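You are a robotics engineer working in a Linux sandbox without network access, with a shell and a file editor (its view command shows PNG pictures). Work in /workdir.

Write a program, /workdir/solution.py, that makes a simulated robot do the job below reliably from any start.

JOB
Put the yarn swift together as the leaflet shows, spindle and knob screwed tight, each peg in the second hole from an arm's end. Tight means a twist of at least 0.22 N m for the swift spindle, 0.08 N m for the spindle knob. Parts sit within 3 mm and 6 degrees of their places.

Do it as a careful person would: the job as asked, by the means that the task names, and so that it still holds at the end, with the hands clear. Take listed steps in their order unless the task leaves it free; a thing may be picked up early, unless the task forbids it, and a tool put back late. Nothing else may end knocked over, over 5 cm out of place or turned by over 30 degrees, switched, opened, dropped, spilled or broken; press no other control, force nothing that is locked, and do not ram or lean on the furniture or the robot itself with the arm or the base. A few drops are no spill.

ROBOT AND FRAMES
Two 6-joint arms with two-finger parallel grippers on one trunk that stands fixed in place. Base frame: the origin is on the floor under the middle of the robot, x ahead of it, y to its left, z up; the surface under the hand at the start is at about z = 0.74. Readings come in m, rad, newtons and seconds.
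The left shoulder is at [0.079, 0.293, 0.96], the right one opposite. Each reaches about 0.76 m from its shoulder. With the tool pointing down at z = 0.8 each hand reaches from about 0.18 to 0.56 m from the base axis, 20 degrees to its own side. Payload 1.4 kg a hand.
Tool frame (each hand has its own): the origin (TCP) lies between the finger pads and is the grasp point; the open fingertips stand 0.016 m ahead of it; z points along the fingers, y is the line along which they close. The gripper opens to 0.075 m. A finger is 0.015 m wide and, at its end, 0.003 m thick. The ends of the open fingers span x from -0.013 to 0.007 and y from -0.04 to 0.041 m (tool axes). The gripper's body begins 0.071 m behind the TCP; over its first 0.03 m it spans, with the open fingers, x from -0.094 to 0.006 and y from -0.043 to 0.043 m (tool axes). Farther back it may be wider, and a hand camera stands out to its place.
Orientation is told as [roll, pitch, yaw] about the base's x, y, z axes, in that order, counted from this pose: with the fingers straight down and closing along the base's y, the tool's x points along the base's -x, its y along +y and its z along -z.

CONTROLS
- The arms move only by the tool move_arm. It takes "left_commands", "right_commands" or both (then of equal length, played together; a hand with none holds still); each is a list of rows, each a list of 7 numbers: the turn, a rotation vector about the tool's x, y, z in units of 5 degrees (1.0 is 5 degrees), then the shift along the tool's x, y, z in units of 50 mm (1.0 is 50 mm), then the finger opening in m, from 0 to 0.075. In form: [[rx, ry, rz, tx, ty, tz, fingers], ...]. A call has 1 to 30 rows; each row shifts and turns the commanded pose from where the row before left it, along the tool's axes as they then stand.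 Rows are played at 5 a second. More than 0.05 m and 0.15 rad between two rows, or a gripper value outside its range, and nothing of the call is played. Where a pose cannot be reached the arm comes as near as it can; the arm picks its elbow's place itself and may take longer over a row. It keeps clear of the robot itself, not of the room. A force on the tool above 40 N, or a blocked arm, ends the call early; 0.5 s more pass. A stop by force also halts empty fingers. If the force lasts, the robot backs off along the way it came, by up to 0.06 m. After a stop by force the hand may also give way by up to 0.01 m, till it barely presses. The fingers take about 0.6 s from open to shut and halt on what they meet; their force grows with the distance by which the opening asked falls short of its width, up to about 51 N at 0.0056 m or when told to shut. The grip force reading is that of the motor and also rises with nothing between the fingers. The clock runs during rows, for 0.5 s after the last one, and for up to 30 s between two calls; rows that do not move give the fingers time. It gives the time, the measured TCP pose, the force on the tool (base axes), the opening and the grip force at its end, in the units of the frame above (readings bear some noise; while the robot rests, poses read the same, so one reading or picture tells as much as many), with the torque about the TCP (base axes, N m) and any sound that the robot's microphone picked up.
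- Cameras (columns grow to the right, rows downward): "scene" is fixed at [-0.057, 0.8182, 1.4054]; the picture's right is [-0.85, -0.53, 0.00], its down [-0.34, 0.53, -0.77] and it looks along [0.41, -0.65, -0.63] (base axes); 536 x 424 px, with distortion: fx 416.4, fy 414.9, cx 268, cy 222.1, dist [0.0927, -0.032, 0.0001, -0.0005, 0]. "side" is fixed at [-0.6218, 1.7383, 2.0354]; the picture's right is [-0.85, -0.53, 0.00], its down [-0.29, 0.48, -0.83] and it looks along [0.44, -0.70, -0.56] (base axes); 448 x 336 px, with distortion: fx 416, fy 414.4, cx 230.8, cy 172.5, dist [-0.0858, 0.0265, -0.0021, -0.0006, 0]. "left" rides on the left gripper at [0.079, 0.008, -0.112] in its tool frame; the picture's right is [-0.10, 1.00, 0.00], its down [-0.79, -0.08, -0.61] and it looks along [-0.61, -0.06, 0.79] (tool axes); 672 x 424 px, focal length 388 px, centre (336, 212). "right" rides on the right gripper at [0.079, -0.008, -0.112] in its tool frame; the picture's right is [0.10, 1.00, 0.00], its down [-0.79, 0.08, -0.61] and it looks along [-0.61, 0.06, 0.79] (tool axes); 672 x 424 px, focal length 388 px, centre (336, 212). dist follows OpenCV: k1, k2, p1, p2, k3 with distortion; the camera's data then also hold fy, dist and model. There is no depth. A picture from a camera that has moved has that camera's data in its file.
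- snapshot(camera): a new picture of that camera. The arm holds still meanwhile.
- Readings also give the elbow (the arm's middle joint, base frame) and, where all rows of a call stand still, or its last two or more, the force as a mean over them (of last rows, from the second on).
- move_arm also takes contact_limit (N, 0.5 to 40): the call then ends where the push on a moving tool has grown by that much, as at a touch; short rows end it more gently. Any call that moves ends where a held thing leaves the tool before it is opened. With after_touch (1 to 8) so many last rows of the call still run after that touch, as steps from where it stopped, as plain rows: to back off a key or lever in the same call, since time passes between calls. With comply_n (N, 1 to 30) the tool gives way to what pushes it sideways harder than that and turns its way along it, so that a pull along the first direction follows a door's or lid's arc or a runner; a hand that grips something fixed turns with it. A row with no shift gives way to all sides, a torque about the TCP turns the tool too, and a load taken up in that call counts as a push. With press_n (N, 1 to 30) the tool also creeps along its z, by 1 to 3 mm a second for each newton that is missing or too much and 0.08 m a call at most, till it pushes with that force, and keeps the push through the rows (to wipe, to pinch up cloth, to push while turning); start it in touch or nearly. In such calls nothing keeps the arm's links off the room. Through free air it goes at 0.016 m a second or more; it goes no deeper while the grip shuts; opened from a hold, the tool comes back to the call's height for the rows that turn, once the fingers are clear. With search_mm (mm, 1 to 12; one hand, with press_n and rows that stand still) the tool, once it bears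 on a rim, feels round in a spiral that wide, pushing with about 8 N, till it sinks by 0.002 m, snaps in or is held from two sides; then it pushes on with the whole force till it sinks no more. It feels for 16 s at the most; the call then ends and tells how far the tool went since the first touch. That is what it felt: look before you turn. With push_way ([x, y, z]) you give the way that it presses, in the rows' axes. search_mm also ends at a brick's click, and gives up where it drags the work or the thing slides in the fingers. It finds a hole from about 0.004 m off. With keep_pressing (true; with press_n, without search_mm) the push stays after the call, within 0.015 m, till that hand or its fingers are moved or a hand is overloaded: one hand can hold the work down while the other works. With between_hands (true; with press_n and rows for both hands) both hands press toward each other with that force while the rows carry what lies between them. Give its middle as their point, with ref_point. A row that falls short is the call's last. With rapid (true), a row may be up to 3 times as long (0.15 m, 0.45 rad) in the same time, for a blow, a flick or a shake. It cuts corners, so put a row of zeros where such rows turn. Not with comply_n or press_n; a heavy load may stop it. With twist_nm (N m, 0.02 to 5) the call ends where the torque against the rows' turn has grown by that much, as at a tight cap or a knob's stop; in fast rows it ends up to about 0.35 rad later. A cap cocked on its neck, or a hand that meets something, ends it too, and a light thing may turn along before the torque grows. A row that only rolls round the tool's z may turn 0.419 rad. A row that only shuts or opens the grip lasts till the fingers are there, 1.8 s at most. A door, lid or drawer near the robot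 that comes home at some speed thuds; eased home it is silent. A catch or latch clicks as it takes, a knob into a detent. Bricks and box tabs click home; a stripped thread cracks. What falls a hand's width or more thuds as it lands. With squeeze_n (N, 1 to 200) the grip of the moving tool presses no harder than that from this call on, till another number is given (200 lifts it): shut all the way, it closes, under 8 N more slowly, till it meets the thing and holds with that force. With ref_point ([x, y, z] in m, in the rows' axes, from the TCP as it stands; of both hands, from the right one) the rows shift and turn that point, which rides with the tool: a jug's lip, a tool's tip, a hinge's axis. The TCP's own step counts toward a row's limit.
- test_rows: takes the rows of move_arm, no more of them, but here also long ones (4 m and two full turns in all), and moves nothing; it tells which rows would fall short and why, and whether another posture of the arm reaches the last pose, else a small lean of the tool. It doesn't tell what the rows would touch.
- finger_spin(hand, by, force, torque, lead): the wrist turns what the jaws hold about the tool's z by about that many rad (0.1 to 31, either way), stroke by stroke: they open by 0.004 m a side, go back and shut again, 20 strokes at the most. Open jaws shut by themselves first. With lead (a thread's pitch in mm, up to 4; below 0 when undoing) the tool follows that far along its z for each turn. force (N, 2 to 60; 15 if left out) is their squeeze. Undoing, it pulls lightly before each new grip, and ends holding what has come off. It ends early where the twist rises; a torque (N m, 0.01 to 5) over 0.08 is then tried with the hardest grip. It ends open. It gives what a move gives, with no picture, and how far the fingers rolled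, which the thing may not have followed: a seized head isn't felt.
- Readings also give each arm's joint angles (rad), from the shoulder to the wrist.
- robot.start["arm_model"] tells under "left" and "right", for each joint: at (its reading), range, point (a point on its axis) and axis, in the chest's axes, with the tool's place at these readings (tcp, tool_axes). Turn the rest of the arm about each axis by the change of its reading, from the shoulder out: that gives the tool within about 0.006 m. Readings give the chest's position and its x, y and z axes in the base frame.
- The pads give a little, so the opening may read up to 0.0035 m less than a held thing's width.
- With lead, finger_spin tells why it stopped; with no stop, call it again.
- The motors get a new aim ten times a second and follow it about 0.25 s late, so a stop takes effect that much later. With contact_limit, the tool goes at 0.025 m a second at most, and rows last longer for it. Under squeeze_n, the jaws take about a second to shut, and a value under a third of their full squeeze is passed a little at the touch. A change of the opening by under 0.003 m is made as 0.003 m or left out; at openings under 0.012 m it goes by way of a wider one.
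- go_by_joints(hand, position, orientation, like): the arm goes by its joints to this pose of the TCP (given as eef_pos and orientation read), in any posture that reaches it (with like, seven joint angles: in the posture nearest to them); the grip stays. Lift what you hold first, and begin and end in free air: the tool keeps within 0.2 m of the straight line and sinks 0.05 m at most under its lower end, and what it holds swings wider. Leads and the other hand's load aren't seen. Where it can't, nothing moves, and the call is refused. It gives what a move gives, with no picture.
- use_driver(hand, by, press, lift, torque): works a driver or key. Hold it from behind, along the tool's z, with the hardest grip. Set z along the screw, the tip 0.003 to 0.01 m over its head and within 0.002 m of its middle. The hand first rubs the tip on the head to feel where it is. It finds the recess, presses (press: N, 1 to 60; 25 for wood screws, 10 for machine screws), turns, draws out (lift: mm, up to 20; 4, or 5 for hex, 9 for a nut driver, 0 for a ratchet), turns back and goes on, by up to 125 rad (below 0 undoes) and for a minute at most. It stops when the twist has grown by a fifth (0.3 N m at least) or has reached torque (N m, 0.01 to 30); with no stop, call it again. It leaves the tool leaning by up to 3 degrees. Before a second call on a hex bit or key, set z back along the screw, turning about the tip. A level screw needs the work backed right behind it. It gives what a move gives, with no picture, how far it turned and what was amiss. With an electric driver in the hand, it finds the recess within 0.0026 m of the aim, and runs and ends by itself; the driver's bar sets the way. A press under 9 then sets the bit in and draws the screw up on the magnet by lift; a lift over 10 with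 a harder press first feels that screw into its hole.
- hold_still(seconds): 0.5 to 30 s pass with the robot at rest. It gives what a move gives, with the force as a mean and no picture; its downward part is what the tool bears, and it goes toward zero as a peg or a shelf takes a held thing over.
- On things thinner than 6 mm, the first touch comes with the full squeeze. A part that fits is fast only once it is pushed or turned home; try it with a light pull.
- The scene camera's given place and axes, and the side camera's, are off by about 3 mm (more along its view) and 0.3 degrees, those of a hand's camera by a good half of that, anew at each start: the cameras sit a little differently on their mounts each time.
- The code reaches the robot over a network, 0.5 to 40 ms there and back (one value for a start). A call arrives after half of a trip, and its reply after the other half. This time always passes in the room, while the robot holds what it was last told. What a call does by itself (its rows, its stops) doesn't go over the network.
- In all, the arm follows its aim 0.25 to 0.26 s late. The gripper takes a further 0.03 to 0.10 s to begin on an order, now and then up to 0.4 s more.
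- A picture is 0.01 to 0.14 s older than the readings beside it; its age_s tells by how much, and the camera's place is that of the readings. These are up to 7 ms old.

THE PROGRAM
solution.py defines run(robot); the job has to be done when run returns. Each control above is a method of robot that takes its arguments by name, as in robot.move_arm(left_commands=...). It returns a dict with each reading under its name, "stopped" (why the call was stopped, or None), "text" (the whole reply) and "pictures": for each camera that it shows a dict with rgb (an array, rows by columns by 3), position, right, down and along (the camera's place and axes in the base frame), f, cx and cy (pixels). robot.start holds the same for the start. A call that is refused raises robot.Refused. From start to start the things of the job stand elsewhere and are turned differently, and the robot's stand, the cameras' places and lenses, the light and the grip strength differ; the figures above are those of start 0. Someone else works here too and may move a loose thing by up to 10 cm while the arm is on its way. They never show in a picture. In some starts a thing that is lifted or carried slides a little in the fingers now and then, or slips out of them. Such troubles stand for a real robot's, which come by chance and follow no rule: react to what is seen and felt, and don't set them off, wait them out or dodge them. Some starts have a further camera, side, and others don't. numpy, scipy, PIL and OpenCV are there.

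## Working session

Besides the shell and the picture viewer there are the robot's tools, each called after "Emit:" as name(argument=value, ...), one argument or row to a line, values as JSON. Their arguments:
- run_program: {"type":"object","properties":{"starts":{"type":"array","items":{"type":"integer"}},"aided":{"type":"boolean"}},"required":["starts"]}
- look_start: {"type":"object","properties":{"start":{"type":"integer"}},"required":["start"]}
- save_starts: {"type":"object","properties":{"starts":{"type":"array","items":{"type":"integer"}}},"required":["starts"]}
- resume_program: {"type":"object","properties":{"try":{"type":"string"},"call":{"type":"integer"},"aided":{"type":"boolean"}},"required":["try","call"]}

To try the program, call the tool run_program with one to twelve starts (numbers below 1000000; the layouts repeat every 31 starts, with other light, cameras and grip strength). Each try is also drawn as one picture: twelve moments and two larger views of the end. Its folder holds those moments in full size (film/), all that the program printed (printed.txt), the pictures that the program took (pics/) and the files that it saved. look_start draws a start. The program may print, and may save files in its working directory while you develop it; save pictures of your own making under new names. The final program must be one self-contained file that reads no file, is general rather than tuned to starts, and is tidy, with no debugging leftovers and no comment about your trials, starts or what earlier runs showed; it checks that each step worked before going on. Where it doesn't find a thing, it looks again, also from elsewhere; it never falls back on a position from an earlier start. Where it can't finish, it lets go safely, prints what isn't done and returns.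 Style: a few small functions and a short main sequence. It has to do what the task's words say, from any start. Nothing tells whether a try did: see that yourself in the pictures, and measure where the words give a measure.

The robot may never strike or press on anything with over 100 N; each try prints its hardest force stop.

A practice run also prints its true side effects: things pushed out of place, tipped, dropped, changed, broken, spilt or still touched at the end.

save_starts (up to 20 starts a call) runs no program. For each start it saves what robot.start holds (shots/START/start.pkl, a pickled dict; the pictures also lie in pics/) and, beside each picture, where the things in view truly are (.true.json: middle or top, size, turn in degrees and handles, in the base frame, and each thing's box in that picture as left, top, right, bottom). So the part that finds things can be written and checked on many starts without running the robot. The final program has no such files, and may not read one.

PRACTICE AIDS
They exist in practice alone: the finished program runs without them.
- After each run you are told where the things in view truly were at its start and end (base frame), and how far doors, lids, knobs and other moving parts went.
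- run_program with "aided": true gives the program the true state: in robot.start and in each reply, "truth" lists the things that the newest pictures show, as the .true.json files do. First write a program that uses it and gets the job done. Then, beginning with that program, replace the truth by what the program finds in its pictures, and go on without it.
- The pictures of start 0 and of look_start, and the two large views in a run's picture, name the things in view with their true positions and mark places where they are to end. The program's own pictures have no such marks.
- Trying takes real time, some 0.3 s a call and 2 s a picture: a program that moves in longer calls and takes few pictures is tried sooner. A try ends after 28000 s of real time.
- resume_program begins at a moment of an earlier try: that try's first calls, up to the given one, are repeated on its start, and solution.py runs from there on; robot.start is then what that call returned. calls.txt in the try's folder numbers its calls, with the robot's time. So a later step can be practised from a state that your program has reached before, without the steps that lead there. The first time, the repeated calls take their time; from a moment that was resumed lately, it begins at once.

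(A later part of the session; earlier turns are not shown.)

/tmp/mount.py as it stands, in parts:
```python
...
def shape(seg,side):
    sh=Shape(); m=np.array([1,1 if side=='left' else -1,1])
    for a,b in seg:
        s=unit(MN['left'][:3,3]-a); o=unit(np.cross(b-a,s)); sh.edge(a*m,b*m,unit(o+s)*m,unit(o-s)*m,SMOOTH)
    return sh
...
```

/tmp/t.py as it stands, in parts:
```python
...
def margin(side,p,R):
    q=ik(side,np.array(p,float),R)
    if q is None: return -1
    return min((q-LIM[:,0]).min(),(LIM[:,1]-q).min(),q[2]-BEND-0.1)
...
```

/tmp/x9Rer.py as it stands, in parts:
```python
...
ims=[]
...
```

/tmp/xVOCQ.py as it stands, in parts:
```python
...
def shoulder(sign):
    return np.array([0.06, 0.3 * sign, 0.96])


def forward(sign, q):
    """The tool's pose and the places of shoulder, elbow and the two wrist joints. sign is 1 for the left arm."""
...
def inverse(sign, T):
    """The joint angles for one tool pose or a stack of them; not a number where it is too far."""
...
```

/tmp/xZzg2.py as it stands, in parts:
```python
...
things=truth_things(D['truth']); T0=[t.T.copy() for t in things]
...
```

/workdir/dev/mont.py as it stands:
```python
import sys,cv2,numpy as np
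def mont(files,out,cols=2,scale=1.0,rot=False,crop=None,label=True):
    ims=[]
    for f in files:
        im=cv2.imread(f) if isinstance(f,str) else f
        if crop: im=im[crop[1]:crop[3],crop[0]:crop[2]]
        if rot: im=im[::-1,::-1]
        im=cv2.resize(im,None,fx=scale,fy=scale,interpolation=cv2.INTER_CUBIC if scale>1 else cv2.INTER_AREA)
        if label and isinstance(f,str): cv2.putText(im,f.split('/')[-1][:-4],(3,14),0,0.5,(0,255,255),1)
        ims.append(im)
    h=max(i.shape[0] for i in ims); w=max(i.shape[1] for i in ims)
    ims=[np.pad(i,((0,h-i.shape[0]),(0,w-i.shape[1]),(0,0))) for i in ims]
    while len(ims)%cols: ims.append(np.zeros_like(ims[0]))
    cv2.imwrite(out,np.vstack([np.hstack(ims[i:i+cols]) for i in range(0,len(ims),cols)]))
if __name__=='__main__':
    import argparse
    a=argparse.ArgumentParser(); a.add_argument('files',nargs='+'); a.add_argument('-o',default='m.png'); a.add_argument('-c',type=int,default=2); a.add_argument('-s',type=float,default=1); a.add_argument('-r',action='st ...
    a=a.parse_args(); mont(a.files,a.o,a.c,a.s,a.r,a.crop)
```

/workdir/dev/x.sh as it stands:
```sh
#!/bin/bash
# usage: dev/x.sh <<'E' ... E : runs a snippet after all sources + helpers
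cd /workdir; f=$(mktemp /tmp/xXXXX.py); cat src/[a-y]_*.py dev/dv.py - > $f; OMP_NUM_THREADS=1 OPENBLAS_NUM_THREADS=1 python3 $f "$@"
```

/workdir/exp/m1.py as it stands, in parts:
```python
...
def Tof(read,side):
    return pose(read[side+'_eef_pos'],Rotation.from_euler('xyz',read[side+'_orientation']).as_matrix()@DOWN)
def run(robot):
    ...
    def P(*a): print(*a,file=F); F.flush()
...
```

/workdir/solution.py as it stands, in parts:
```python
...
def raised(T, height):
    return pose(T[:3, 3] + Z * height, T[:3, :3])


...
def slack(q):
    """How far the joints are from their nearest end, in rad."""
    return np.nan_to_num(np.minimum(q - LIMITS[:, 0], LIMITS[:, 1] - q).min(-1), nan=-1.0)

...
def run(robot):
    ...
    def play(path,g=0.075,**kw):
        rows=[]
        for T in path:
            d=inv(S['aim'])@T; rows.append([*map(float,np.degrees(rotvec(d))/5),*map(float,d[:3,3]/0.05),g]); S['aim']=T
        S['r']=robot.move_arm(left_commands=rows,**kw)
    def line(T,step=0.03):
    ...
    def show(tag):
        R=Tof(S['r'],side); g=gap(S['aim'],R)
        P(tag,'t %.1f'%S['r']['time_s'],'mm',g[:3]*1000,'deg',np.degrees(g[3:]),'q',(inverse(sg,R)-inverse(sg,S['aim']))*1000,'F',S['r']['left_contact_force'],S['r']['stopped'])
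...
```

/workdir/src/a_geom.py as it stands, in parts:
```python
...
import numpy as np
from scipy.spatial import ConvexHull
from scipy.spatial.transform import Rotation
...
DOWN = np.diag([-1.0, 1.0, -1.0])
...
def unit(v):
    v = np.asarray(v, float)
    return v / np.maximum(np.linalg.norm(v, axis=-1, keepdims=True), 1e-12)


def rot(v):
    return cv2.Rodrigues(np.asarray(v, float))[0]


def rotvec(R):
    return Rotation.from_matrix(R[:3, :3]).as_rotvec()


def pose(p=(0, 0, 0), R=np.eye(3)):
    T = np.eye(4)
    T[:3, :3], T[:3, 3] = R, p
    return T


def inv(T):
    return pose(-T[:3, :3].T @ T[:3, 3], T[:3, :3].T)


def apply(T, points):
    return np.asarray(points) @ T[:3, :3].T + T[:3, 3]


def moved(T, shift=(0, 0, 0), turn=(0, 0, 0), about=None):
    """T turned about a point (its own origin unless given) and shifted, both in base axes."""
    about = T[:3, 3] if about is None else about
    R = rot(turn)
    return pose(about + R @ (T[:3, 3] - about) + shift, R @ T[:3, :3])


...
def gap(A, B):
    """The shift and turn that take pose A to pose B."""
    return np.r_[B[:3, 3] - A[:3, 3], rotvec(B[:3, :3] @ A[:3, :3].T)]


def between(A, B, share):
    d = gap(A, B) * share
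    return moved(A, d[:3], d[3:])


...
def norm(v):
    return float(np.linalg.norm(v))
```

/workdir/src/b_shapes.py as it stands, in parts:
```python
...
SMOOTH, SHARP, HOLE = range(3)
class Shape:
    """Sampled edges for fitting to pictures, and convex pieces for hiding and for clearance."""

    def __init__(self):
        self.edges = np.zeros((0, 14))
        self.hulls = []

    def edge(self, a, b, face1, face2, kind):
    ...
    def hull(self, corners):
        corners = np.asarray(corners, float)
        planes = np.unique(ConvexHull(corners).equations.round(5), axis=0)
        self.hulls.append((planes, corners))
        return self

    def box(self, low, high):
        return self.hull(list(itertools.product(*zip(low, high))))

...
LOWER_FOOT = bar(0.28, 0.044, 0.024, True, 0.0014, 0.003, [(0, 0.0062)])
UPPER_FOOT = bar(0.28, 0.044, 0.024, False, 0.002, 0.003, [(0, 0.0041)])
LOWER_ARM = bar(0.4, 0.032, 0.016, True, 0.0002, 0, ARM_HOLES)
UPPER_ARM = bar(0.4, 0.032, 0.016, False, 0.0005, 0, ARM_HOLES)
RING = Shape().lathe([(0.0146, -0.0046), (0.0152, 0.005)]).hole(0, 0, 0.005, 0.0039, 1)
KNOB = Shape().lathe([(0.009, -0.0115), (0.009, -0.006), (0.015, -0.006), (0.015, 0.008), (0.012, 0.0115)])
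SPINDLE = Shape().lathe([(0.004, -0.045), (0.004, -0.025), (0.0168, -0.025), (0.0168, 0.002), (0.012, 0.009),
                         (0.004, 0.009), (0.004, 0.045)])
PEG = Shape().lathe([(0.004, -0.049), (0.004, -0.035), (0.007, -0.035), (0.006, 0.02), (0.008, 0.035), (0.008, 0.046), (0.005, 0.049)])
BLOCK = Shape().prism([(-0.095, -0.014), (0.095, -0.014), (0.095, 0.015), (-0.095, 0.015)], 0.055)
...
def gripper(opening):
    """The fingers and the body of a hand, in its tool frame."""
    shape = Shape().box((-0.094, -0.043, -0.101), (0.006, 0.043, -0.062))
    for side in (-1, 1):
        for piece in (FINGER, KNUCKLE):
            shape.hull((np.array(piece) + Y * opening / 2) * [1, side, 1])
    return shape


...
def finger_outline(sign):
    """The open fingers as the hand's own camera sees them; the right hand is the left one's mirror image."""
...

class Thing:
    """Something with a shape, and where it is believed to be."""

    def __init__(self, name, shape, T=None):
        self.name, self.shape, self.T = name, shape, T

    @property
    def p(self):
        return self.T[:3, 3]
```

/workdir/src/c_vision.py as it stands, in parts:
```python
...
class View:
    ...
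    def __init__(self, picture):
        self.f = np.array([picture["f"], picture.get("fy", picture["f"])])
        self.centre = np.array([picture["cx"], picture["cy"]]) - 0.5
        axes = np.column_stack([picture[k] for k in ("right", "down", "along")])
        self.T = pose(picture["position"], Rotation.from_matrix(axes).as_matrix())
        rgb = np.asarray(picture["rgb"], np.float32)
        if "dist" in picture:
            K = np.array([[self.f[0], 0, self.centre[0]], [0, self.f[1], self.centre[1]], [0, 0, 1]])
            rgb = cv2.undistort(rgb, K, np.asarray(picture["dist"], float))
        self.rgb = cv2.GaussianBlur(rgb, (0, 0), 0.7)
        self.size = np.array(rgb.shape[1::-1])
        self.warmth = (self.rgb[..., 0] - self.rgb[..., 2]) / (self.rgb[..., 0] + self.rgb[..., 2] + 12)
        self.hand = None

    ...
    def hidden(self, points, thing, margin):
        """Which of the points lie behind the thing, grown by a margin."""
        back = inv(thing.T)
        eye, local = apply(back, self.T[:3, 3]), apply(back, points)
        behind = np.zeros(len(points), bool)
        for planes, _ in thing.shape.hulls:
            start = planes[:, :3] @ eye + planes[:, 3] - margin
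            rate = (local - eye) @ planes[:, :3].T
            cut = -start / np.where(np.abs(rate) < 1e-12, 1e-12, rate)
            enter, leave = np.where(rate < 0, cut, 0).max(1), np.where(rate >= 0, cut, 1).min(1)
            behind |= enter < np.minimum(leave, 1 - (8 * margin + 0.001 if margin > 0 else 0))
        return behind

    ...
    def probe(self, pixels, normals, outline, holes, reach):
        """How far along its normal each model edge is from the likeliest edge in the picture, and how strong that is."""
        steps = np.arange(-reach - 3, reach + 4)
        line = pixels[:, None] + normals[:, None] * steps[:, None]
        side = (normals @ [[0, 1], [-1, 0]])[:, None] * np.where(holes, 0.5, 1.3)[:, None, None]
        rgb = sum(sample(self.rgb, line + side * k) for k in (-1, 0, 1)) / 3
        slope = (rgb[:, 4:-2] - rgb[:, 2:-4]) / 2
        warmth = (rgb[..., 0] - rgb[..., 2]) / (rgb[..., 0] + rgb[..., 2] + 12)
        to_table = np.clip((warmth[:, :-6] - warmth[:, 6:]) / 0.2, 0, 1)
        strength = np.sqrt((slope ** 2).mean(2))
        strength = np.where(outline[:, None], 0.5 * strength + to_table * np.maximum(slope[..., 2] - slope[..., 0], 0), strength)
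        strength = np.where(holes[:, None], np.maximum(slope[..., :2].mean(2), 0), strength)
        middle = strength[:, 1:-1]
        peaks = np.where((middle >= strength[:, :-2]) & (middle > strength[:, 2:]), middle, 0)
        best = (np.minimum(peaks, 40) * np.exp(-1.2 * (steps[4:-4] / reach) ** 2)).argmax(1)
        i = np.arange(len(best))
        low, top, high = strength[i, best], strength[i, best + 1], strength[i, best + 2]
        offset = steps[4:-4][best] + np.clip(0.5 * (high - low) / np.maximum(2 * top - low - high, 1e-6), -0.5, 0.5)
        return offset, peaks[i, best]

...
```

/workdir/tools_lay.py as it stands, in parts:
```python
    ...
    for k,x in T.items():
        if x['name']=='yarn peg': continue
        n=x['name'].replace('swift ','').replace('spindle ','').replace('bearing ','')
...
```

```bash
cd /workdir && cp -r src /workdir/src_old && python3 - <<'E'
import re
s=open('src/b_shapes.py').read()
s=s[:s.index('class Thing:')].rstrip()+'\n'
open('src/b_shapes.py','w').write(s)
s=open('src/a_geom.py').read()
s=s.replace("from scipy.spatial import ConvexHull","from scipy.linalg import block_diag\nfrom scipy.spatial import ConvexHull")
open('src/a_geom.py','w').write(s)
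E
git init -q . 2>/dev/null; printf 'runs/\nshots/\n*.png\npics/\nstart0/\n' > .gitignore
cat > src/c_belief.py <<'E'

# ---------------------------------------------------------------- where things are believed to be

class Thing:
    """Something with a pose. It stands in the room, or it rides on a carrier: a hand or another part."""

    def __init__(self, name, shape=None, local=np.eye(4), carrier=None):
        self.name, self.shape, self.local, self.carrier = name, shape, local, carrier
        self.slot = None

    @property
    def T(self):
        return self.carrier.T @ self.local if self.carrier else self.local

    @property
    def p(self):
        return self.T[:3, 3]

    def nudge(self, step):
        self.local = moved(self.local, step[:3], step[3:])

    def own_slope(self):
        return both(self.carrier.T if self.carrier else np.eye(3))


ROOM = Thing("room")


def both(T):
    """T's axes, for a shift and a turn together."""
    return np.kron(np.eye(2), T[:3, :3])


def lever(arm):
    """Carries a small shift and turn over to a point at that arm."""
    return np.block([[np.eye(3), np.cross(arm, np.eye(3))], [np.zeros((3, 3)), np.eye(3)]])


class Belief:
    """One Kalman filter for the errors of the arms, the cameras and the parts."""

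    def __init__(self):
        self.P, self.members = np.zeros((0, 0)), []

    def enter(self, thing, spread):
        thing.slot = slice(len(self.P), len(self.P) + len(spread))
        self.P = block_diag(self.P, np.diag(np.square(spread)))
        self.members.append(thing)
        return thing

    def slope(self, thing, other=None):
        """How the thing's pose, as seen from the other, follows the estimated numbers."""
        H = lever(thing.p - thing.carrier.p) @ self.slope(thing.carrier) if thing.carrier else np.zeros((6, len(self.P)))
        if thing.slot:
            H[:, thing.slot] += thing.own_slope()
        return H - lever(thing.p - other.p) @ self.slope(other) if other else H

    def doubt(self, thing, other):
        G = self.slope(thing, other)
        return G @ self.P @ G.T

    def loosen(self, thing, spread, keep=1.0):
        """Add doubt about the thing's pose on its carrier, keeping that share of what was known."""
        self.P[thing.slot] *= keep
        self.P[:, thing.slot] *= keep
        self.P[thing.slot, thing.slot] += np.diag(np.square(spread))

    def put(self, thing, local, spread, carrier=None):
        thing.local, thing.carrier = local, carrier
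        self.loosen(thing, spread, keep=0.0)

    def hand_over(self, thing, carrier):
        """From now on the thing rides on this carrier, or on none."""
        base, F = carrier or ROOM, np.eye(len(self.P))
        F[thing.slot] = both(base.T).T @ self.slope(thing, base)
        self.P = F @ self.P @ F.T
        thing.local, thing.carrier = inv(base.T) @ thing.T, carrier

    def correct(self, thing, other, T, information):
        """Take in a sighting that, with all that was known, puts the thing at T as seen from the other."""
        wanted = inv(other.T) @ T
        for _ in range(3):
            G = self.slope(thing, other)
            S = G @ self.P @ G.T + 1e-10 * np.eye(6)
            step = self.P @ G.T @ np.linalg.solve(S, gap(thing.T, other.T @ wanted))
            for member in self.members:
                member.nudge(step[member.slot])
        self.P -= self.P @ G.T @ np.linalg.solve(np.eye(6) + information @ S, information) @ G @ self.P
        self.P = (self.P + self.P.T) / 2

    def pin(self, thing, other, local, spread):
        """Take in that the thing has this pose on the other, within a spread along the other's axes."""
        information = both(other.T) @ np.diag(1 / np.square(spread)) @ both(other.T).T
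        S = self.doubt(thing, other)
        step = S @ np.linalg.solve(np.eye(6) + information @ S, information @ gap(thing.T, other.T @ local))
        self.correct(thing, other, moved(thing.T, step[:3], step[3:]), information)

E
git mv -k src/c_vision.py src/e_vision.py 2>/dev/null || true; rm -f src/c_vision.py
cat > src/e_vision.py <<'E'

# ---------------------------------------------------------------- pictures

def sample(image, pixels):
    pixels = np.asarray(pixels, np.float32)
    flat = pixels.reshape(-1, 2)
    flat = np.resize(flat, (len(flat) // 1000 + 1, 1000, 2))
    values = cv2.remap(image, flat, None, cv2.INTER_LINEAR, borderMode=cv2.BORDER_REPLICATE)
    return values.reshape((-1,) + image.shape[2:])[:pixels[..., 0].size].reshape(pixels.shape[:-1] + image.shape[2:])


def warmth(rgb):
    """Above zero for wood, below it for the blue table."""
    return (rgb[..., 0] - rgb[..., 2]) / (rgb[..., 0] + rgb[..., 2] + 12)


def stated_pose(picture):
    axes = np.column_stack([picture[k] for k in ("right", "down", "along")])
    return pose(picture["position"], Rotation.from_matrix(axes).as_matrix())


class View:
    """A picture, freed of distortion, with its camera (x right, y down, z along)."""

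    def __init__(self, picture, camera):
        self.camera = camera
        self.f = np.array([picture["f"], picture.get("fy", picture["f"])])
        self.centre = np.array([picture["cx"], picture["cy"]]) - 0.5
        rgb = np.asarray(picture["rgb"], np.float32)
        if "dist" in picture:
            K = np.array([[self.f[0], 0, self.centre[0]], [0, self.f[1], self.centre[1]], [0, 0, 1]])
            rgb = cv2.undistort(rgb, K, np.asarray(picture["dist"], float))
        self.rgb = cv2.GaussianBlur(rgb, (0, 0), 0.7)
        self.soft = cv2.GaussianBlur(rgb, (0, 0), 1.6)
        self.size = np.array(rgb.shape[1::-1])

    def project(self, points):
        local = apply(inv(self.camera.T), points)
        return local[..., :2] / np.maximum(local[..., 2:], 1e-3) * self.f + self.centre

    def shows(self, pixels, rim=4):
        return ((pixels > rim) & (pixels < self.size - 1 - rim)).all(-1)

    def hidden(self, points, thing, margin):
        """Which of the points lie behind the thing, grown by a margin."""
        back = inv(thing.T)
        eye = apply(back, self.camera.p)
        rays = apply(back, points) - eye
        behind = np.zeros(len(points), bool)
        near = np.flatnonzero(np.linalg.norm(np.cross(unit(rays), eye), axis=1) < thing.shape.radius + 0.003)
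        for planes, _ in thing.shape.hulls if len(near) else []:
            rate = rays[near] @ planes[:, :3].T
            cut = (margin - planes[:, :3] @ eye - planes[:, 3]) / np.where(np.abs(rate) < 1e-12, 1e-12, rate)
            enter, leave = np.where(rate < 0, cut, 0).max(1), np.where(rate >= 0, cut, 1).min(1)
            behind[near] |= enter < np.minimum(leave, 1 - (8 * margin + 0.001 if margin > 0 else 0))
        return behind

    def edges(self, thing, others, spacing=4.0):
        """The edges of the thing that this picture should show: their rows, outward normals, and which are outline."""
        rows, T = thing.shape.edges, thing.T
        sight = unit(apply(inv(T), self.camera.p) - rows[:, :3])
        facing = np.c_[(sight * rows[:, 6:9]).sum(1), (sight * rows[:, 9:12]).sum(1)]
        hole = rows[:, 12] == HOLE
        outline = ((facing[:, 0] > 0) != (facing[:, 1] > 0)) & ~hole
        keep = outline | ((rows[:, 12] == SHARP) & (facing.min(1) > 0.1)) | (hole & (facing[:, 0] > 0.3))
        rows, outline, hole = rows[keep], outline[keep], hole[keep]
        points = apply(T, rows[:, :3])
        pixels = self.project(points)
        along = self.project(points + rows[:, 3:6] @ T[:3, :3].T * rows[:, 13:]) - pixels
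        normals = unit(along) @ [[0, 1], [-1, 0]]
        outward = np.where(hole[:, None], rows[:, 9:12], rows[:, 6:9] + rows[:, 9:12]) @ T[:3, :3].T
        normals *= np.where(((self.project(points + outward * 1e-3) - pixels) * normals).sum(1) < 0, -1, 1)[:, None]
        shown = self.shows(pixels)
        run = np.cumsum(np.linalg.norm(along, axis=1) * shown * np.where(hole, 2, 1)) // spacing
        keep = np.flatnonzero(shown & (np.diff(run, prepend=-1) > 0))
        for other in [thing] + others:
            if len(keep):
                keep = keep[~self.hidden(points[keep], other, -0.0003 if other is thing else other.shape.margin)]
        return rows[keep], normals[keep], outline[keep]

    def probe(self, pixels, normals, outline, holes, reach):
        """How far along its normal each model edge is from the likeliest edge in the picture, and how strong that is."""
        steps = np.arange(-reach - 3, reach + 4)
        line = pixels[:, None] + normals[:, None] * steps[:, None]
        side = (normals @ [[0, 1], [-1, 0]])[:, None] * np.where(holes, 0.5, 1.3)[:, None, None]
        rgb = sum(sample(self.rgb, line + side * k) for k in (-1, 0, 1)) / 3
        slope = (rgb[:, 4:-2] - rgb[:, 2:-4]) / 2
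        to_table = np.clip((warmth(rgb[:, :-6]) - warmth(rgb[:, 6:])) / 0.2, 0, 1)
        strength = np.sqrt((slope ** 2).mean(2))
        strength = np.where(outline[:, None], 0.5 * strength + to_table * np.maximum(slope[..., 2] - slope[..., 0], 0), strength)
        strength = np.where(holes[:, None], np.maximum(slope[..., :2].mean(2), 0), strength)
        middle = strength[:, 1:-1]
        peaks = np.where((middle >= strength[:, :-2]) & (middle > strength[:, 2:]), middle, 0)
        best = (np.minimum(peaks, 40) * np.exp(-1.2 * (steps[4:-4] / reach) ** 2)).argmax(1)
        i = np.arange(len(best))
        low, top, high = strength[i, best], strength[i, best + 1], strength[i, best + 2]
        offset = steps[4:-4][best] + np.clip(0.5 * (high - low) / np.maximum(2 * top - low - high, 1e-6), -0.5, 0.5)
        return offset, np.clip((peaks[i, best] - 2) / 8, 0, 1)

    def flow(self, thing, rows):
        """The pixels of these edge points, and how they move as the thing shifts and turns."""
        points = apply(thing.T, rows[:, :3])
        pixels = self.project(points)
        shift = np.stack([(self.project(points + axis * 1e-5) - pixels) / 1e-5 for axis in np.eye(3)], 2)
        return pixels, np.concatenate([shift, np.cross((points - thing.p)[:, None], shift)], 2)

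    def search(self, thing, edges, doubt):
        """The step, within the doubt, that lays the thing's edges best on those of the picture."""
        rows, normals, outline = (part[::len(edges[0]) // 120 + 1] for part in edges)
        pixels, flow = self.flow(thing, rows)
        root = np.linalg.cholesky(doubt + 1e-12 * np.eye(6))
        _, sizes, ways = np.linalg.svd((flow @ root).reshape(-1, 6) / np.sqrt(len(rows)), full_matrices=False)
        counts = np.round(np.minimum(3 * sizes[:4] / 2.5, [14, 12, 5, 2])).astype(int)
        if counts[0] < 2:
            return np.zeros(6)
        grid = np.array(list(itertools.product(*[np.linspace(-3, 3, 2 * n + 1) if n > 1 else [0] for n in counts])))
        grid = grid[np.linalg.norm(grid, axis=1) < 3.3]
        steps = grid @ ways[:4] @ root.T
        places = pixels + np.einsum("pik,sk->spi", flow, steps)
        inside, outside = sample(self.soft, places - 2.5 * normals), sample(self.soft, places + 2.5 * normals)
        score = 0.6 * np.minimum(np.abs(inside - outside).mean(2) / 40, 1)
        score += outline * np.clip((warmth(inside) - warmth(outside)) / 0.25, 0, 1)
        return steps[(score.mean(1) - 0.01 * (grid ** 2).sum(1)).argmax()]

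    def fit(self, thing, others, doubt):
        """The thing's pose by this picture, the information that it gave, and the share of its edges that were met."""
        trial = Thing(thing.name, thing.shape, thing.T)
        edges = self.edges(trial, others)
        if len(edges[0]) < 12:
            return None
        total = self.search(trial, edges, doubt)
        for reach in (8, 6, 4, 3, 3):
            trial.local = moved(thing.T, total[:3], total[3:])
            rows, normals, outline = self.edges(trial, others)
            if len(rows) < 12:
                return None
            pixels, flow = self.flow(trial, rows)
            J = np.einsum("pi,pik->pk", normals, flow)
            offset, weight = self.probe(pixels, normals, outline, rows[:, 12] == HOLE, reach)
            step = np.zeros(6)
            for scale in np.array([0.6, 0.4, 0.25, 0.2]) * reach:
                w = weight / (1 + ((offset - J @ step) / scale) ** 2) ** 2 / 1.5 ** 2
                information = J.T @ (J * w[:, None])
                cap = np.linalg.inv(np.eye(6) + information @ MODEL_ERROR)
                pull = cap @ (J.T @ (w * offset) + information @ total)
                information = cap @ information
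                step = doubt @ np.linalg.solve(np.eye(6) + information @ doubt, pull) - total
            total = total + step
        met = np.mean((np.abs(offset - J @ step) < 1.5) & (weight > 0.25))
        return moved(thing.T, total[:3], total[3:]), information, met


MODEL_ERROR = np.diag(np.square([0.00015] * 3 + [0.001] * 3))

E
python3 - <<'E'
s=open('/workdir/src/b_shapes.py').read()
s=s.replace('''    def __init__(self):
        self.edges = np.zeros((0, 14))
        self.hulls = []
''','''    def __init__(self, margin=0.0007):
        self.edges = np.zeros((0, 14))
        self.hulls = []
        self.radius, self.margin = 0.0, margin
''')
s=s.replace('''        self.hulls.append((planes, corners))
''','''        self.hulls.append((planes, corners))
        self.radius = max(self.radius, np.linalg.norm(corners, axis=1).max())
''')
s=s.replace("shape = Shape().box((-0.094","shape = Shape(0.002).box((-0.094")
open('/workdir/src/b_shapes.py','w').write(s)
E
cat > src/f_hand.py <<'E'

# ---------------------------------------------------------------- hands

OPEN = 0.075
ARM_ERRORS = [0.03] * 5 + [0.07] + [0.03] * 4 + [0.006] * 3 + [0.012] * 2 + [0.005] * 3
WOBBLE = [0.0006] * 3 + [0.0026] * 3


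class Arm(Thing):
    """The tool's pose by its reading, with the joints' offsets and sag and the errors of the base and the tool."""

    def __init__(self, sign):
        super().__init__("arm", local=np.zeros(len(ARM_ERRORS)))
        self.sign, self.read, self.cache = sign, None, None

    def true(self, read, errors=None):
        e = self.local if errors is None else errors
        q = inverse(self.sign, read)
        if np.isnan(q).any():
            return read
        T, joints = forward(self.sign, q)
        out = np.array([np.cos(q[0]), -self.sign * np.sin(q[0]), 0])
        load = np.r_[(joints[:3] - T[:3, 3]) @ out, (joints[3] - T[:3, 3]) @ np.cross(Z, out)]
        T = forward(self.sign, q + e[:6] + np.r_[0, e[6:10] * load, 0])[0] @ pose(e[15:])
        return moved(T, e[10:13], np.r_[e[13:15], 0], shoulder(self.sign))

    def note(self, read):
        self.read, self.cache = read, {}

    @property
    def T(self):
        if "T" not in self.cache:
            self.cache["T"] = self.true(self.read)
        return self.cache["T"]

    def nudge(self, step):
        self.local = self.local + step
        self.cache.pop("T", None)

    def own_slope(self):
        if "slope" not in self.cache:
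            steps = self.local + 1e-5 * np.eye(len(self.local))
            self.cache["slope"] = np.column_stack([gap(self.T, self.true(self.read, e)) / 1e-5 for e in steps])
        return self.cache["slope"]


def line(A, B, stride):
    """The poses of the rows that lead straight from A to B."""
    d = gap(A, B)
    count = int(np.ceil(max(norm(d[:3]) / stride, norm(d[3:]) / min(0.14, 8 * stride), 1e-3)))
    return [between(A, B, (i + 1) / count) for i in range(count)]


class Hand(Thing):
    """A gripper with its camera. It is told true poses, and works out the readings that go with them."""

    def __init__(self, robot, side, belief):
        self.robot, self.belief, self.sign = robot, belief, 1 if side == "left" else -1
        self.arm = belief.enter(Arm(self.sign), ARM_ERRORS)
        super().__init__(side, carrier=self.arm)
        belief.enter(self, WOBBLE)
        self.grip, self.opening = OPEN, None
        self.note(robot.start)
        self.mount = inv(self.arm.read) @ stated_pose(robot.start["pictures"][side])
        self.camera = belief.enter(Thing("camera", local=self.mount, carrier=self), [0.002] * 3 + [0.003] * 3)

    def note(self, reply):
        R = Rotation.from_euler("xyz", reply[self.name + "_orientation"]).as_matrix() @ DOWN
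        read = pose(reply[self.name + "_eef_pos"], R)
        if self.arm.read is not None:
            keep = np.exp(-norm(gap(self.arm.read, read) * [8, 8, 8, 2, 2, 2]) - 0.02)
            self.local = between(np.eye(4), self.local, keep)
            self.belief.loosen(self, np.multiply(WOBBLE, np.sqrt(1 - keep ** 2)), keep)
        self.arm.note(read)
        self.reply, self.force = reply, np.array(reply[self.name + "_contact_force"])
        self.opening = reply[self.name + "_opening"]
        self.shape = gripper(self.opening)

    def picture(self):
        picture = self.robot.snapshot(camera=self.name)["pictures"][self.name]
        self.arm.note(stated_pose(picture) @ inv(self.mount))
        return View(picture, self.camera)

    def reading(self, T):
        """The reading at which the tool truly is at T."""
        read = T
        for _ in range(4):
            d = gap(self.arm.true(read) @ self.local, T)
            read = moved(read, d[:3], d[3:])
        return read

    def play(self, path, **options):
        """Go through these readings, one a row. Returns why it was stopped, if it was."""
        steps = [inv(A) @ B for A, B in zip([self.arm.read] + path, path)]
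        rows = [[*map(float, np.r_[np.degrees(rotvec(d)) / 5, d[:3, 3] / 0.05]), self.grip] for d in steps]
        for first in range(0, len(rows), 30):
            self.note(self.robot.move_arm(**{self.name + "_commands": rows[first:first + 30]}, **options))
            if self.reply["stopped"]:
                break
        return self.reply["stopped"]

    def go(self, T, stride=0.02, **options):
        return self.play(line(self.arm.read, self.reading(T), stride), **options)

    def settle(self, T, within=0.0005, tries=4):
        """Go to T in free air, and make up for what friction leaves over."""
        for _ in range(tries):
            self.go(T)
            d = gap(self.T, T)
            if max(norm(d[:2]), abs(d[2]) / 3, norm(d[3:]) / 15) < within:
                break

    def fingers(self, opening, **options):
        self.grip = float(np.clip(opening, 0, OPEN))
        self.play([self.arm.read], **options)

E
cat > dev/dv.py <<'E'
# development helpers (exec'd after the sources)
import pickle,sys,time,json,io,os,glob
sys.path.insert(0,'/workdir/dev')
from mont import mont
np.set_printoptions(suppress=True,linewidth=200,precision=2)
NAMES={'lower swift foot':'lower foot','upper swift foot':'upper foot','bearing ring':'ring','yarn peg':'peg','swift spindle':'spindle','spindle knob':'knob','peg block':'block'}
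def shape_of(n):
    return {'lower foot':LOWER_FOOT,'upper foot':UPPER_FOOT,'ring':RING,'lower arm':LOWER_ARM,'upper arm':UPPER_ARM,'peg':PEG,'spindle':SPINDLE,'knob':KNOB,'block':BLOCK}.get(n)
def truth_things(truth):
    out=[]
    for t in truth:
        n=t['name']
        if 'size' not in t or n=='leaflet': continue
        n=NAMES.get(n) or ('upper arm' if t['tilt']>90 else 'lower arm')
        R=rot(Z*np.radians(t['yaw']))
        if n=='spindle' and t['tilt']>20: R=R@rot(Y*np.radians(t['tilt']))
        out.append(Thing(n,shape_of(n),pose(t['centre'],R)))
    return out
def draw(view,things,scale=2,gamma=1.0,spacing=4.0,only=None):
    im=(255*(np.clip(view.rgb,0,255)[:,:,::-1]/255)**gamma).astype(np.uint8)
    im=cv2.resize(im,None,fx=scale,fy=scale,interpolation=cv2.INTER_CUBIC)
    for t in only or things:
        if not len(t.shape.edges): continue
        rows,nr,ol=view.edges(t,[o for o in things if o is not t],spacing)
        if not len(rows): continue
        px=view.project(apply(t.T,rows[:,:3])); off,w=view.probe(px,nr,ol,rows[:,12]==HOLE,4)
        for u,o,k in zip(px,off,w):
            c=(0,255,0) if abs(o)<1.5 and k>.25 else (0,0,255)
            q=(u+0.5)*scale-0.5
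            cv2.circle(im,(int(round(q[0]*8)),int(round(q[1]*8))),8 if scale>1.5 else 5,c,-1,cv2.LINE_AA,3)
    return im
def Tof(read,side):
    return pose(read[side+'_eef_pos'],Rotation.from_euler('xyz',read[side+'_orientation']).as_matrix()@DOWN)
def fmt(d): return '%s mm %s deg'%((np.asarray(d[:3])*1000).round(1),np.degrees(d[3:]).round(1))
class _P(pickle.Pickler):
    def persistent_id(s,o):
        if hasattr(o,'_is_robot'): return 'robot'
        if isinstance(o,(type,Shape,Thing)):
            for k,v in globals().items():
                if v is o and (k.isupper() or isinstance(o,type) and o.__module__==Shape.__module__): return k
def dumps(o):
    f=io.BytesIO(); _P(f).dump(o); return f.getvalue()
def loads(b,robot=None):
    u=pickle.Unpickler(io.BytesIO(b)); u.persistent_load=lambda k: robot if k=='robot' else globals()[k]; return u.load()
E
cat > src/g_bench.py <<'E'

# ---------------------------------------------------------------- the bench: what is on it, and keeping track of that

class Bench:
    def __init__(self, robot):
        self.robot, self.belief, self.things = robot, Belief(), []
        self.hands = [Hand(robot, side, self.belief) for side in ("left", "right")]
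        for hand in self.hands:
            view = View(robot.start["pictures"][hand.name], hand.camera)
            self.sight(view, Thing("fingers", finger_outline(hand.sign), carrier=hand), [])

    def sight(self, view, thing, others):
        """Fit the thing to the picture. True if it is seen, False if it is not where it should be, None if hidden."""
        doubt = self.belief.doubt(thing, view.camera)
        found = view.fit(thing, others, doubt)
        if found is None:
            return None
        T, information, met = found
        step = gap(thing.T, T)
        if met < 0.55 or step @ np.linalg.solve(doubt + MODEL_ERROR, step) > 30:
            return False
        self.belief.correct(thing, view.camera, T, information)
        return True

    def look(self, hand):
        view = hand.picture()
        everything = self.things + self.hands
        shown = {thing: len(view.edges(thing, [hand])[0]) for thing in self.things}
        return {thing: self.sight(view, thing, [other for other in everything if other is not thing])
                for thing in sorted(self.things, key=shown.get, reverse=True) if shown[thing]}

E
dev/x.sh <<'E'
D=pickle.load(open('runs/005_start0/data.pkl','rb'))
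class R: start=D['start']
r=R(); B=Bench(r); rng=np.random.default_rng(0)
for h in B.hands: print(fmt(gap(h.mount,h.camera.local)))
TT=truth_things(D['truth'])
for t in truth_things(D['truth']):
    t.local=moved(t.local,rng.normal(0,.004,3)*[1,1,0],Z*rng.normal(0,.02)*(t.shape.radius>.06))
    B.things.append(B.belief.enter(t,[.005,.005,.0002,.001,.001,.03 if t.shape.radius>.06 else 1e-4]))
B.hands[1].note(dict(D['start'],right_eef_pos=[.25,-.5,.97]))
for l in D['log']:
    h=B.hands[l['side']=='right']; h.note(l['read']); r.snapshot=lambda camera: dict(pictures={camera:l['pic']})
    T0=h.T; t0=time.time(); s=B.look(h)
    print(l['side'][0],l['tag'][:4],'%.2fs'%(time.time()-t0),fmt(gap(T0,h.T)),' '.join(t.name[0]+t.name.split()[-1][:2]+{True:'+',False:'!',None:'.'}[v] for t,v in s.items()))
for t,u in zip(B.things,TT): print(t.name,fmt(gap(u.T,t.T)))
E
```

```text
[-1.2  1.3 -0.3] mm [ 0.1 -0.1 -0.1] deg
[ 2.3  1.  -1.8] mm [ 0.1  0.  -0.1] deg
l rand 0.29s [-3.6 -3.2  1.8] mm [1.1 1.4 1.8] deg ufo+ lfo+
l rand 0.18s [-0.8  1.2  0. ] mm [0.3 0.2 0.5] deg ufo+ lfo+ rri+ bbl+ kkn+ ssp.
l rand 0.17s [ 1.2  3.6 -1.3] mm [ 0.1 -0.2  0.1] deg lar+ ufo+ lfo+ rri+
l rand 0.06s [-1.6  0.1 -0.8] mm [-0.2  0.1 -0.1] deg ufo+ lar.
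l rand 0.16s [-0.4  1.   0.2] mm [-0.1 -0.2 -0.1] deg lfo+ lar+ ufo+ rri+ kkn.
l rand 0.15s [-0.8 -1.3 -0.9] mm [ 0.  -0.1 -0.3] deg lar+ lfo+ ufo+ rri+
l rand 0.17s [-0.1 -0.4 -0.5] mm [-0.2  0.  -0.1] deg lfo+ ufo+ kkn+ rri+ lar+
l rand 0.09s [-0.8  1.2 -0. ] mm [-0.   0.1 -0. ] deg ufo+ lar+
l rand 0.15s [-0.4  1.1  0. ] mm [ 0.2 -0.   0.1] deg ufo+ lfo+ rri+ kkn+
l rand 0.11s [-0.9 -0.3 -0.7] mm [ 0.   0.2 -0.2] deg ufo+ lfo+ rri+
l rand 0.26s [ 0.1  1.2 -0.3] mm [0.2 0.1 0.1] deg lfo+ bbl+ ssp+ ppe+ ppe+ ppe+ ufo+ kkn.
l rand 0.16s [-0.5 -0.6 -1.2] mm [-0.2 -0.  -0.2] deg ufo+ lar+ lfo+ bbl+ ssp.
l rand 0.09s [0.5 1.7 0.6] mm [ 0.3  0.1 -0.2] deg ufo+ lfo+
l rand 0.17s [-0.2 -1.2 -0.2] mm [ 0.1 -0.  -0.1] deg lfo+ ufo+ bbl+ rri+ ssp+
l rand 0.21s [ 0.4  0.2 -0. ] mm [ 0.4  0.  -0.1] deg lfo+ bbl+ ufo+ ssp+ rri+ kkn+
l rand 0.22s [-1.3 -2.7  0.5] mm [ 0.  -0.  -0.2] deg lfo+ uar+ rri+ ufo+ kkn+ bbl+ ssp.
l rand 0.10s [-0.4 -1.1 -0.1] mm [ 0.1  0.1 -0.1] deg lar+ ufo+ uar. lfo.
l rand 0.08s [-0.4  1.   0.4] mm [ 0.1  0.1 -0.1] deg ufo+ lfo!
l rand 0.12s [-0.6  1.1  0.1] mm [ 0.1  0.  -0.1] deg ufo+ lar+ rri+
l rand 0.10s [-0.7  0.9  0.6] mm [ 0.   0.1 -0. ] deg lar+ ufo+
l rand 0.19s [ 0.  -0.3 -0.4] mm [ 0.  -0.1 -0.2] deg lar+ ufo+ lfo+ bbl+ rri+ ssp.
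l rand 0.18s [ 0.8 -0.4  0.6] mm [-0.  -0.1  0.1] deg lfo+ bbl+ ssp+ ufo+ kkn+
l lowe 0.17s [ 0.1  0.3 -0.5] mm [ 0.1  0.1 -0.1] deg lfo+ ssp! bbl+ ufo+ kkn+
l lowe 0.16s [-0.1  0.5 -0.3] mm [ 0.1 -0.  -0. ] deg lfo+ bbl+ kkn+ ufo! ssp+
l lowe 0.13s [-0.8 -0.2  0.1] mm [-0.   0.1 -0.3] deg lfo+ rri+ ufo+ lar.
l lowe 0.13s [0.2 1.1 0. ] mm [ 0. -0. -0.] deg lfo+ rri+ ufo+
l bear 0.22s [-0.2 -0.9 -0.2] mm [-0.1  0.  -0.1] deg ufo+ lfo+ bbl+ rri+ kkn+ ssp+
l bear 0.17s [ 1.1 -0.6 -0.6] mm [ 0.1  0.1 -0.1] deg lfo+ ufo+ rri+ kkn+ bbl+
l bear 0.16s [-0.7  0.3  0.2] mm [ 0.2  0.  -0.3] deg lar+ ufo+ rri+ lfo+
l bear 0.14s [ 0.1  1.4 -0.4] mm [ 0.  -0.1 -0.1] deg lar+ rri+ ufo+ lfo!
l uppe 0.12s [-0.1 -0.2 -0. ] mm [ 0.1  0.  -0.2] deg ufo+ lfo+ rri+
l uppe 0.09s [-0.2 -0.3  0.4] mm [ 0.1 -0.  -0.2] deg ufo+ lfo+
l uppe 0.10s [-0.7  0.9  0.1] mm [ 0.1  0.  -0.1] deg ufo+ lar+
l uppe 0.07s [-0.3  0.4  0.2] mm [ 0.1 -0.1 -0.2] deg ufo+
l arm 0.10s [-1.2  0.5 -1.8] mm [ 0.1 -0.1  0.1] deg lar+ lfo+ ufo.
l arm 0.10s [ 0.2  0.1 -1.1] mm [ 0.  -0.1 -0.2] deg lar+ ufo+ rri.
l arm 0.10s [-0.6  0.6 -1.2] mm [ 0.2  0.  -0. ] deg lar+ ufo+ lfo.
l fing 0.13s [ 0.7 -0.5 -0.4] mm [ 0.2 -0.1 -0.1] deg ufo+ lfo+ rri+
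l fing 0.13s [-0.1 -0.1  0.2] mm [-0.   0.  -0.1] deg ufo+ lfo+ rri+
l fing 0.13s [0.  0.  0.1] mm [ 0.   0.  -0.1] deg ufo+ lfo+ rri+
l fing 0.13s [0.  0.  0.1] mm [ 0.1  0.  -0.1] deg ufo+ lfo+ rri+
l fing 0.14s [0.1 0.1 0. ] mm [ 0.1  0.  -0.1] deg ufo+ lfo+ rri+
r rand 0.59s [-0.6  5.2 -0.8] mm [ 1.  -1.7  7.6] deg lfo+ bbl+ ppe+ ppe+ ufo+ ppe! ssp+ rri+ kkn+ ppe+ uar+
r rand 0.37s [-4.   1.1  2.4] mm [ 0.2 -0.4  0.1] deg uar+ lfo+ bbl+ ppe+ lar+ ssp+ ppe+ ppe+ ppe+ kkn+
r rand 0.32s [-1.7 -1.   0.3] mm [0.1 0.1 0.1] deg bbl+ lfo+ ssp+ ppe+ ppe+ ppe+ ppe+ kkn+ uar+
r rand 0.28s [-0.5 -0.8  0. ] mm [ 0.1  0.1 -0.3] deg uar+ bbl+ ppe+ ppe+ ppe+ kkn+ ssp+ lfo+ ppe.
r rand 0.17s [-0.6 -0.6 -0.1] mm [0.  0.1 0.2] deg bbl+ lfo+ ppe+ ssp+ ppe+ ppe+ ppe+ uar.
r rand 0.21s [-0.4 -0.1 -0.4] mm [ 0.1 -0.1  0.2] deg bbl+ ppe+ ppe+ ppe+ kkn+ uar+ ssp+
r rand 0.20s [-0.9  1.1 -0.1] mm [0.1 0.  0.1] deg bbl+ ssp+ ppe+ lfo+ ppe+ ppe+ ppe+ kkn+
r rand 0.18s [-0.5 -1.1 -0.1] mm [-0.1  0.1 -0. ] deg bbl+ ssp+ ppe+ ppe+ ppe+ ppe+ uar+ kkn+ lfo.
r rand 0.20s [-0.2 -0.7  0. ] mm [-0.  -0.   0.1] deg bbl+ lfo+ ssp+ uar+ ppe+ ppe+ ppe+ ppe+ kkn+
r rand 0.21s [ 0.6 -1.4  0.3] mm [-0.  -0.2 -0.2] deg lfo+ uar+ bbl+ ssp+ ufo+ ppe+ kkn+ rri+ ppe! lar+
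r rand 0.17s [ 0.  -1.2 -0.3] mm [-0.1 -0.  -0.1] deg lfo+ bbl+ ssp+ ppe+ ppe+ ppe+ kkn+ ppe!
r rand 0.22s [-0.5  0.4 -0.6] mm [-0.1  0.   0.1] deg bbl+ lfo+ lar+ uar+ ppe+ ppe+ ssp+ ppe+ ppe+ kkn+ ufo.
r rand 0.14s [ 0.8 -0.5 -0.9] mm [ 0.1 -0.2  0.2] deg uar+ bbl+ ppe+ ppe+ ppe+ ppe+
r rand 0.06s [-0.2 -1.   0.2] mm [ 0.  -0.1  0. ] deg ppe+ bbl+ ppe.
r rand 0.19s [-0.2 -0.6  0.1] mm [-0.  -0.  -0.1] deg lfo+ uar+ bbl+ ppe+ ppe+ ssp+ kkn+ ufo+ rri+
r rand 0.25s [ 0.5 -0.3  0.6] mm [ 0.1 -0.2 -0.1] deg uar+ bbl+ lfo+ lar+ ppe+ ppe+ ppe+ kkn+ ppe+ rri+ ufo+ ssp+
r pegs 0.15s [-0.7 -0.1  0.2] mm [ 0.  -0.   0.2] deg lfo+ ssp+ bbl+ ppe+ ppe+ kkn+ ppe! ufo.
r pegs 0.16s [-0.1 -1.   0.4] mm [-0.1 -0.  -0. ] deg lfo+ ssp! bbl+ ppe+ ppe+ ppe! kkn+
r pegs 0.16s [-0.4 -0.4  0.7] mm [ 0.  -0.1 -0. ] deg lfo+ ssp+ ppe+ kkn+ ufo+ bbl+ ppe! ppe!
lower foot [-2.3  1.4 -0.4] mm [ 0.  -0.1  0.4] deg
upper foot [-6.7  1.4 -0.3] mm [ 0.  -0.1  0.9] deg
ring [-4.2  1.   0.3] mm [-0. -0.  0.] deg
lower arm [-6.7 -1.3  0.2] mm [0.  0.  0.5] deg
upper arm [ 0.7 -1.5  0. ] mm [0.  0.  0.8] deg
peg [-0.7  0.6 -0. ] mm [ 0.  0. -0.] deg
peg [-0.1  0.5  0.2] mm [-0. -0.  0.] deg
peg [0.5 0.1 0.1] mm [-0.  0. -0.] deg
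peg [0.9 0.7 0. ] mm [-0.  0.  0.] deg
spindle [-1.3  1.8 -0. ] mm [ 0. -0. -0.] deg
knob [-0.6  3.   0.1] mm [0. 0. 0.] deg
block [ 0.1  0.6 -0.1] mm [ 0.  -0.   0.5] deg
```

```bash
cd /workdir && cat > dev/hooks.py <<'E'
# development hooks: logging, checkpoints
LOG=open('log.txt','w')
def P(*a): print(*a,file=LOG); LOG.flush()
class Rob:
    _is_robot=True
    def __init__(s,r,n=0): s.r=r; s.start=r.start; s.n=n; s.Refused=r.Refused; s.truth=r.start.get('truth'); s.npic=0; s.t=r.start.get('time_s',0)
    def __getattr__(s,name):
        f=getattr(s.r,name)
        def g(**kw):
            try: o=f(**kw)
            except s.Refused as e:
                P('   REFUSED',name,e); raise
            if name!='test_rows': s.n+=1
            s.truth=o.get('truth',s.truth); s.t=o.get('time_s',s.t)
            if name=='snapshot': s.last_pic=o['pictures'][kw['camera']]; s.npic+=1; return o
            side=kw.get('hand') or ('left' if 'left_commands' in kw or 'right_commands' not in kw else 'right')
            opt={k:(round(v,3) if isinstance(v,float) else v) for k,v in kw.items() if 'commands' not in k and k!='hand'}
            extra=[l for l in o['text'].split('\n') if not l.startswith(('time_s','left_e','right_e','left_o','right_o','left_c','right_c','left_f','right_f','left_g','right_g','left_j','right_j','chest','left joints','right joints','truth'))]
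            if side+'_eef_pos' in o:
                P('   #%d %.1fs'%(s.n,s.t),side[0],name if name!='move_arm' else '%dr'%len(kw[side+'_commands']),opt or '',o[side+'_eef_pos'],'F',o[side+'_contact_force'],'M',o[side+'_ft_torque'],'g %.4f %.0f'%(o[side+'_opening'],o[side+'_gripper_force']),' | '.join(extra)[:400])
            else: P('   ',name,o['text'][:400])
            return o
        return g
LOOKS=[]
_sight=Bench.sight
def sight(self,view,thing,others):
    T0=inv(view.camera.T)@thing.T; r=_sight(self,view,thing,others)
    d=gap(view.camera.T@T0,thing.T)
    self.note=getattr(self,'note',[])+['%s%s'%(thing.name.replace('lower ','L').replace('upper ','U'),'(%.1f,%.1f,%.1f|%.1f)'%(*d[:3]*1000,np.degrees(norm(d[3:]))) if r else {False:'!',None:'.'}[r])]
    return r
Bench.sight=sight
_look=Bench.look
def look(self,hand,*a,**k):
    self.note=[]; r=_look(self,hand,*a,**k)
    P(' look %d'%len(LOOKS),hand.name,' '.join(self.note))
    pic=self.robot.last_pic; cam=getattr(hand,'camera',hand)
    LOOKS.append(dict(n=self.robot.n,pic=dict(pic,rgb=None,png=cv2.imencode('.png',np.asarray(pic['rgb'],np.uint8))[1]),cam=cam.T,things=[(t.name,t.T) for t in self.things],hands=[(h.T,h.opening) for h in self.hands],truth=self.robot.truth,side=hand.name))
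    with open('looks.pkl','ab') as f: pickle.dump(LOOKS[-1],f)
    return r
Bench.look=look
def checkpoint(B,name,**extra):
    P('== checkpoint',name,'call',B.robot.n)
    open('cp_%s.pkl'%name,'wb').write(dumps((B,B.robot.n,extra)))
def restore(robot,path):
    r=Rob(robot); B,r.n,extra=loads(open(path,'rb').read(),r); return B
def from_truth(B):
    for t in truth_things(B.robot.start['truth']):
        B.things.append(B.belief.enter(t,[.002,.002,.0002,.001,.001,.015 if t.shape.radius>.06 else 1e-4]))
def part(B,name): return [t for t in B.things if t.name==name][0]
def versus(B):
    for u in truth_things(B.robot.truth or []):
        c=[t for t in B.things if t.name==u.name or 'arm' in t.name and 'arm' in u.name]
        if c:
            t=min(c,key=lambda t:norm(t.p-u.p)); P('    truth',u.name,u.p.round(3).tolist(),'est-true',((t.p-u.p)*1000).round(1))
E
cat > dev/show.sh <<'E'
#!/bin/bash
# usage: dev/show.sh RUN "i j k" [scale] [cols] [crop l t r b (upright picture)] : overlays of looks -> m.png ; RAW=1 for no overlay
cd /workdir; dev/x.sh "$@" <<'F'
L=[];f=open(glob.glob('runs/%s*'%sys.argv[1])[0]+'/looks.pkl','rb')
while True:
    try: L.append(pickle.load(f))
    except EOFError: break
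sc=float(sys.argv[3]) if len(sys.argv)>3 else 1; ims=[]
for i in map(int,sys.argv[2].split()):
    l=L[i]; v=View(dict(l['pic'],rgb=cv2.imdecode(l['pic']['png'],1)),Thing('c',local=l['cam']))
    th=[Thing(n,shape_of(n),T) for n,T in l['things'] if shape_of(n)]+[Thing('h',gripper(o),T) for T,o in l['hands']]
    v0=v.rgb
    if os.environ.get('RAW'): v.rgb=cv2.imdecode(l['pic']['png'],1) if 'dist' not in l['pic'] else v.rgb; th=[]
    im=draw(v,th,sc,float(os.environ.get('GAMMA',0.85)))
    if l['side'] in('left','right'): im=im[::-1,::-1]
    if len(sys.argv)>5: a,b,c,d=[int(int(x)*sc) for x in sys.argv[5:9]]; im=im[b:d,a:c]
    im=np.ascontiguousarray(im); cv2.putText(im,'%d #%d'%(i,l['n']),(3,16),0,0.55,(0,255,255),1); ims.append(im)
mont(ims,'m.png',int(sys.argv[4]) if len(sys.argv)>4 else 2)
F
E
chmod +x dev/show.sh
cat > exp/util.py <<'E'
def travel(hand,T,high=0.87):
    A=hand.arm.read; Bq=hand.reading(T); sg=hand.sign
    a=raised(A,max(0,high-A[2,3])); b=raised(Bq,max(0,high-Bq[2,3]))
    def ok(T):
        for k in np.arange(0,0.8,0.05):
            out=unit((T[:3,3]-shoulder(sg))*[1,1,0]); U=moved(T,turn=np.cross(out,Z)*k)
            if slack(inverse(sg,U))>0.03: return U
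        raise Exception('unreachable')
    a,b=ok(a),ok(b); assert slack(inverse(sg,Bq))>0.01,inverse(sg,Bq)
    qa,qb=inverse(sg,a),inverse(sg,b); path=line(A,a,0.03)
    n=int(np.abs(qa-qb).max()/0.08)+1
    for i in range(n):
        U=forward(sg,qa+(qb-qa)*(i+1)/n)[0]; path+=line(path[-1],U,0.045)
    path+=line(path[-1],Bq,0.025)
    return hand.play(path)
def take(B,hand,thing,G,width,squeeze=200):
    hand.grip=min(OPEN,width+0.03)
    travel(hand,raised(thing.T@G,0.05)); B.look(hand)
    hand.go(raised(thing.T@G,0.012)); B.look(hand)
    hand.settle(thing.T@G,0.001); B.look(hand)
    hand.fingers(0,squeeze_n=squeeze)
    B.belief.hand_over(thing,hand); B.belief.loosen(thing,[.0007,.003,.0007,.02,.01,.03])
    L=thing.local; W=inv(G)
    B.belief.pin(thing,hand,W,[1,.001,1,.01,1,.01]); P('held',fmt(gap(W,thing.local)))
    B.look(hand); P('held',fmt(gap(W,thing.local)))
def aim(B,hand,thing,target,n=2):
    for i in range(n):
        hand.settle(target()@inv(thing.local)); B.look(hand); P('off',fmt(gap(target(),thing.T)))
def relax(hand):
    r=hand.reply
    hand.note(hand.robot.go_by_joints(hand=hand.name,position=r[hand.name+'_eef_pos'],orientation=r[hand.name+'_orientation'],like=r[hand.name+'_joint angles']))
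E
cat > exp/e1.py <<'E'
def run(robot):
    B=Bench(Rob(robot)); from_truth(B); L,R=B.hands
    B.look(L)
    lf,uf=part(B,'lower foot'),part(B,'upper foot')
    travel(L,pose([0.36,0.23,0.88],rot(Z*0.8)@DOWN)); B.look(L)
    G=pose([0.04,0,0.008],rot(Z*np.pi)@DOWN)
    take(B,L,uf,G,0.044); versus(B)
    L.go(raised(L.T,0.05)); B.look(L); P('held',fmt(gap(inv(G),uf.local)))
    seat=pose(R=rot(-Z*np.pi/2))
    travel(L,raised(lf.T@seat,0.035)@inv(uf.local)); B.look(L)
    aim(B,L,uf,lambda:raised(lf.T@seat,0.016))
    checkpoint(B,'hover')
    L.go(raised(lf.T@seat,-0.003)@inv(uf.local),0.003,contact_limit=6); B.look(L); P('off',fmt(gap(lf.T@seat,uf.T))); versus(B)
    L.play([L.arm.read]*6,press_n=12); B.look(L); P('off',fmt(gap(lf.T@seat,uf.T))); versus(B)
    checkpoint(B,'pressed')
    try: relax(L)
    except Exception as e: P('relax',e)
    B.look(L)
    L.go(raised(L.T,0.012),0.003); B.look(L); versus(B)
    L.go(raised(L.T,-0.012),0.003,contact_limit=5)
    L.fingers(OPEN); B.belief.hand_over(uf,None); B.belief.loosen(uf,[.001]*3+[.01]*3);B.belief.loosen(lf,[.001]*3+[.01]*3)
    L.go(raised(L.T,0.06)); B.look(L); P('off',fmt(gap(lf.T@seat,uf.T))); versus(B)
    checkpoint(B,'feet')
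E
cat > dev/build.sh <<'E'
#!/bin/bash
# usage: dev/build.sh files... : dev build of solution.py
cd /workdir; cat src/[a-y]_*.py dev/dv.py dev/hooks.py "$@" > solution.py; python3 -m py_compile solution.py
E
chmod +x dev/build.sh; dev/build.sh exp/util.py exp/e1.py
```

```text
(no output)
```

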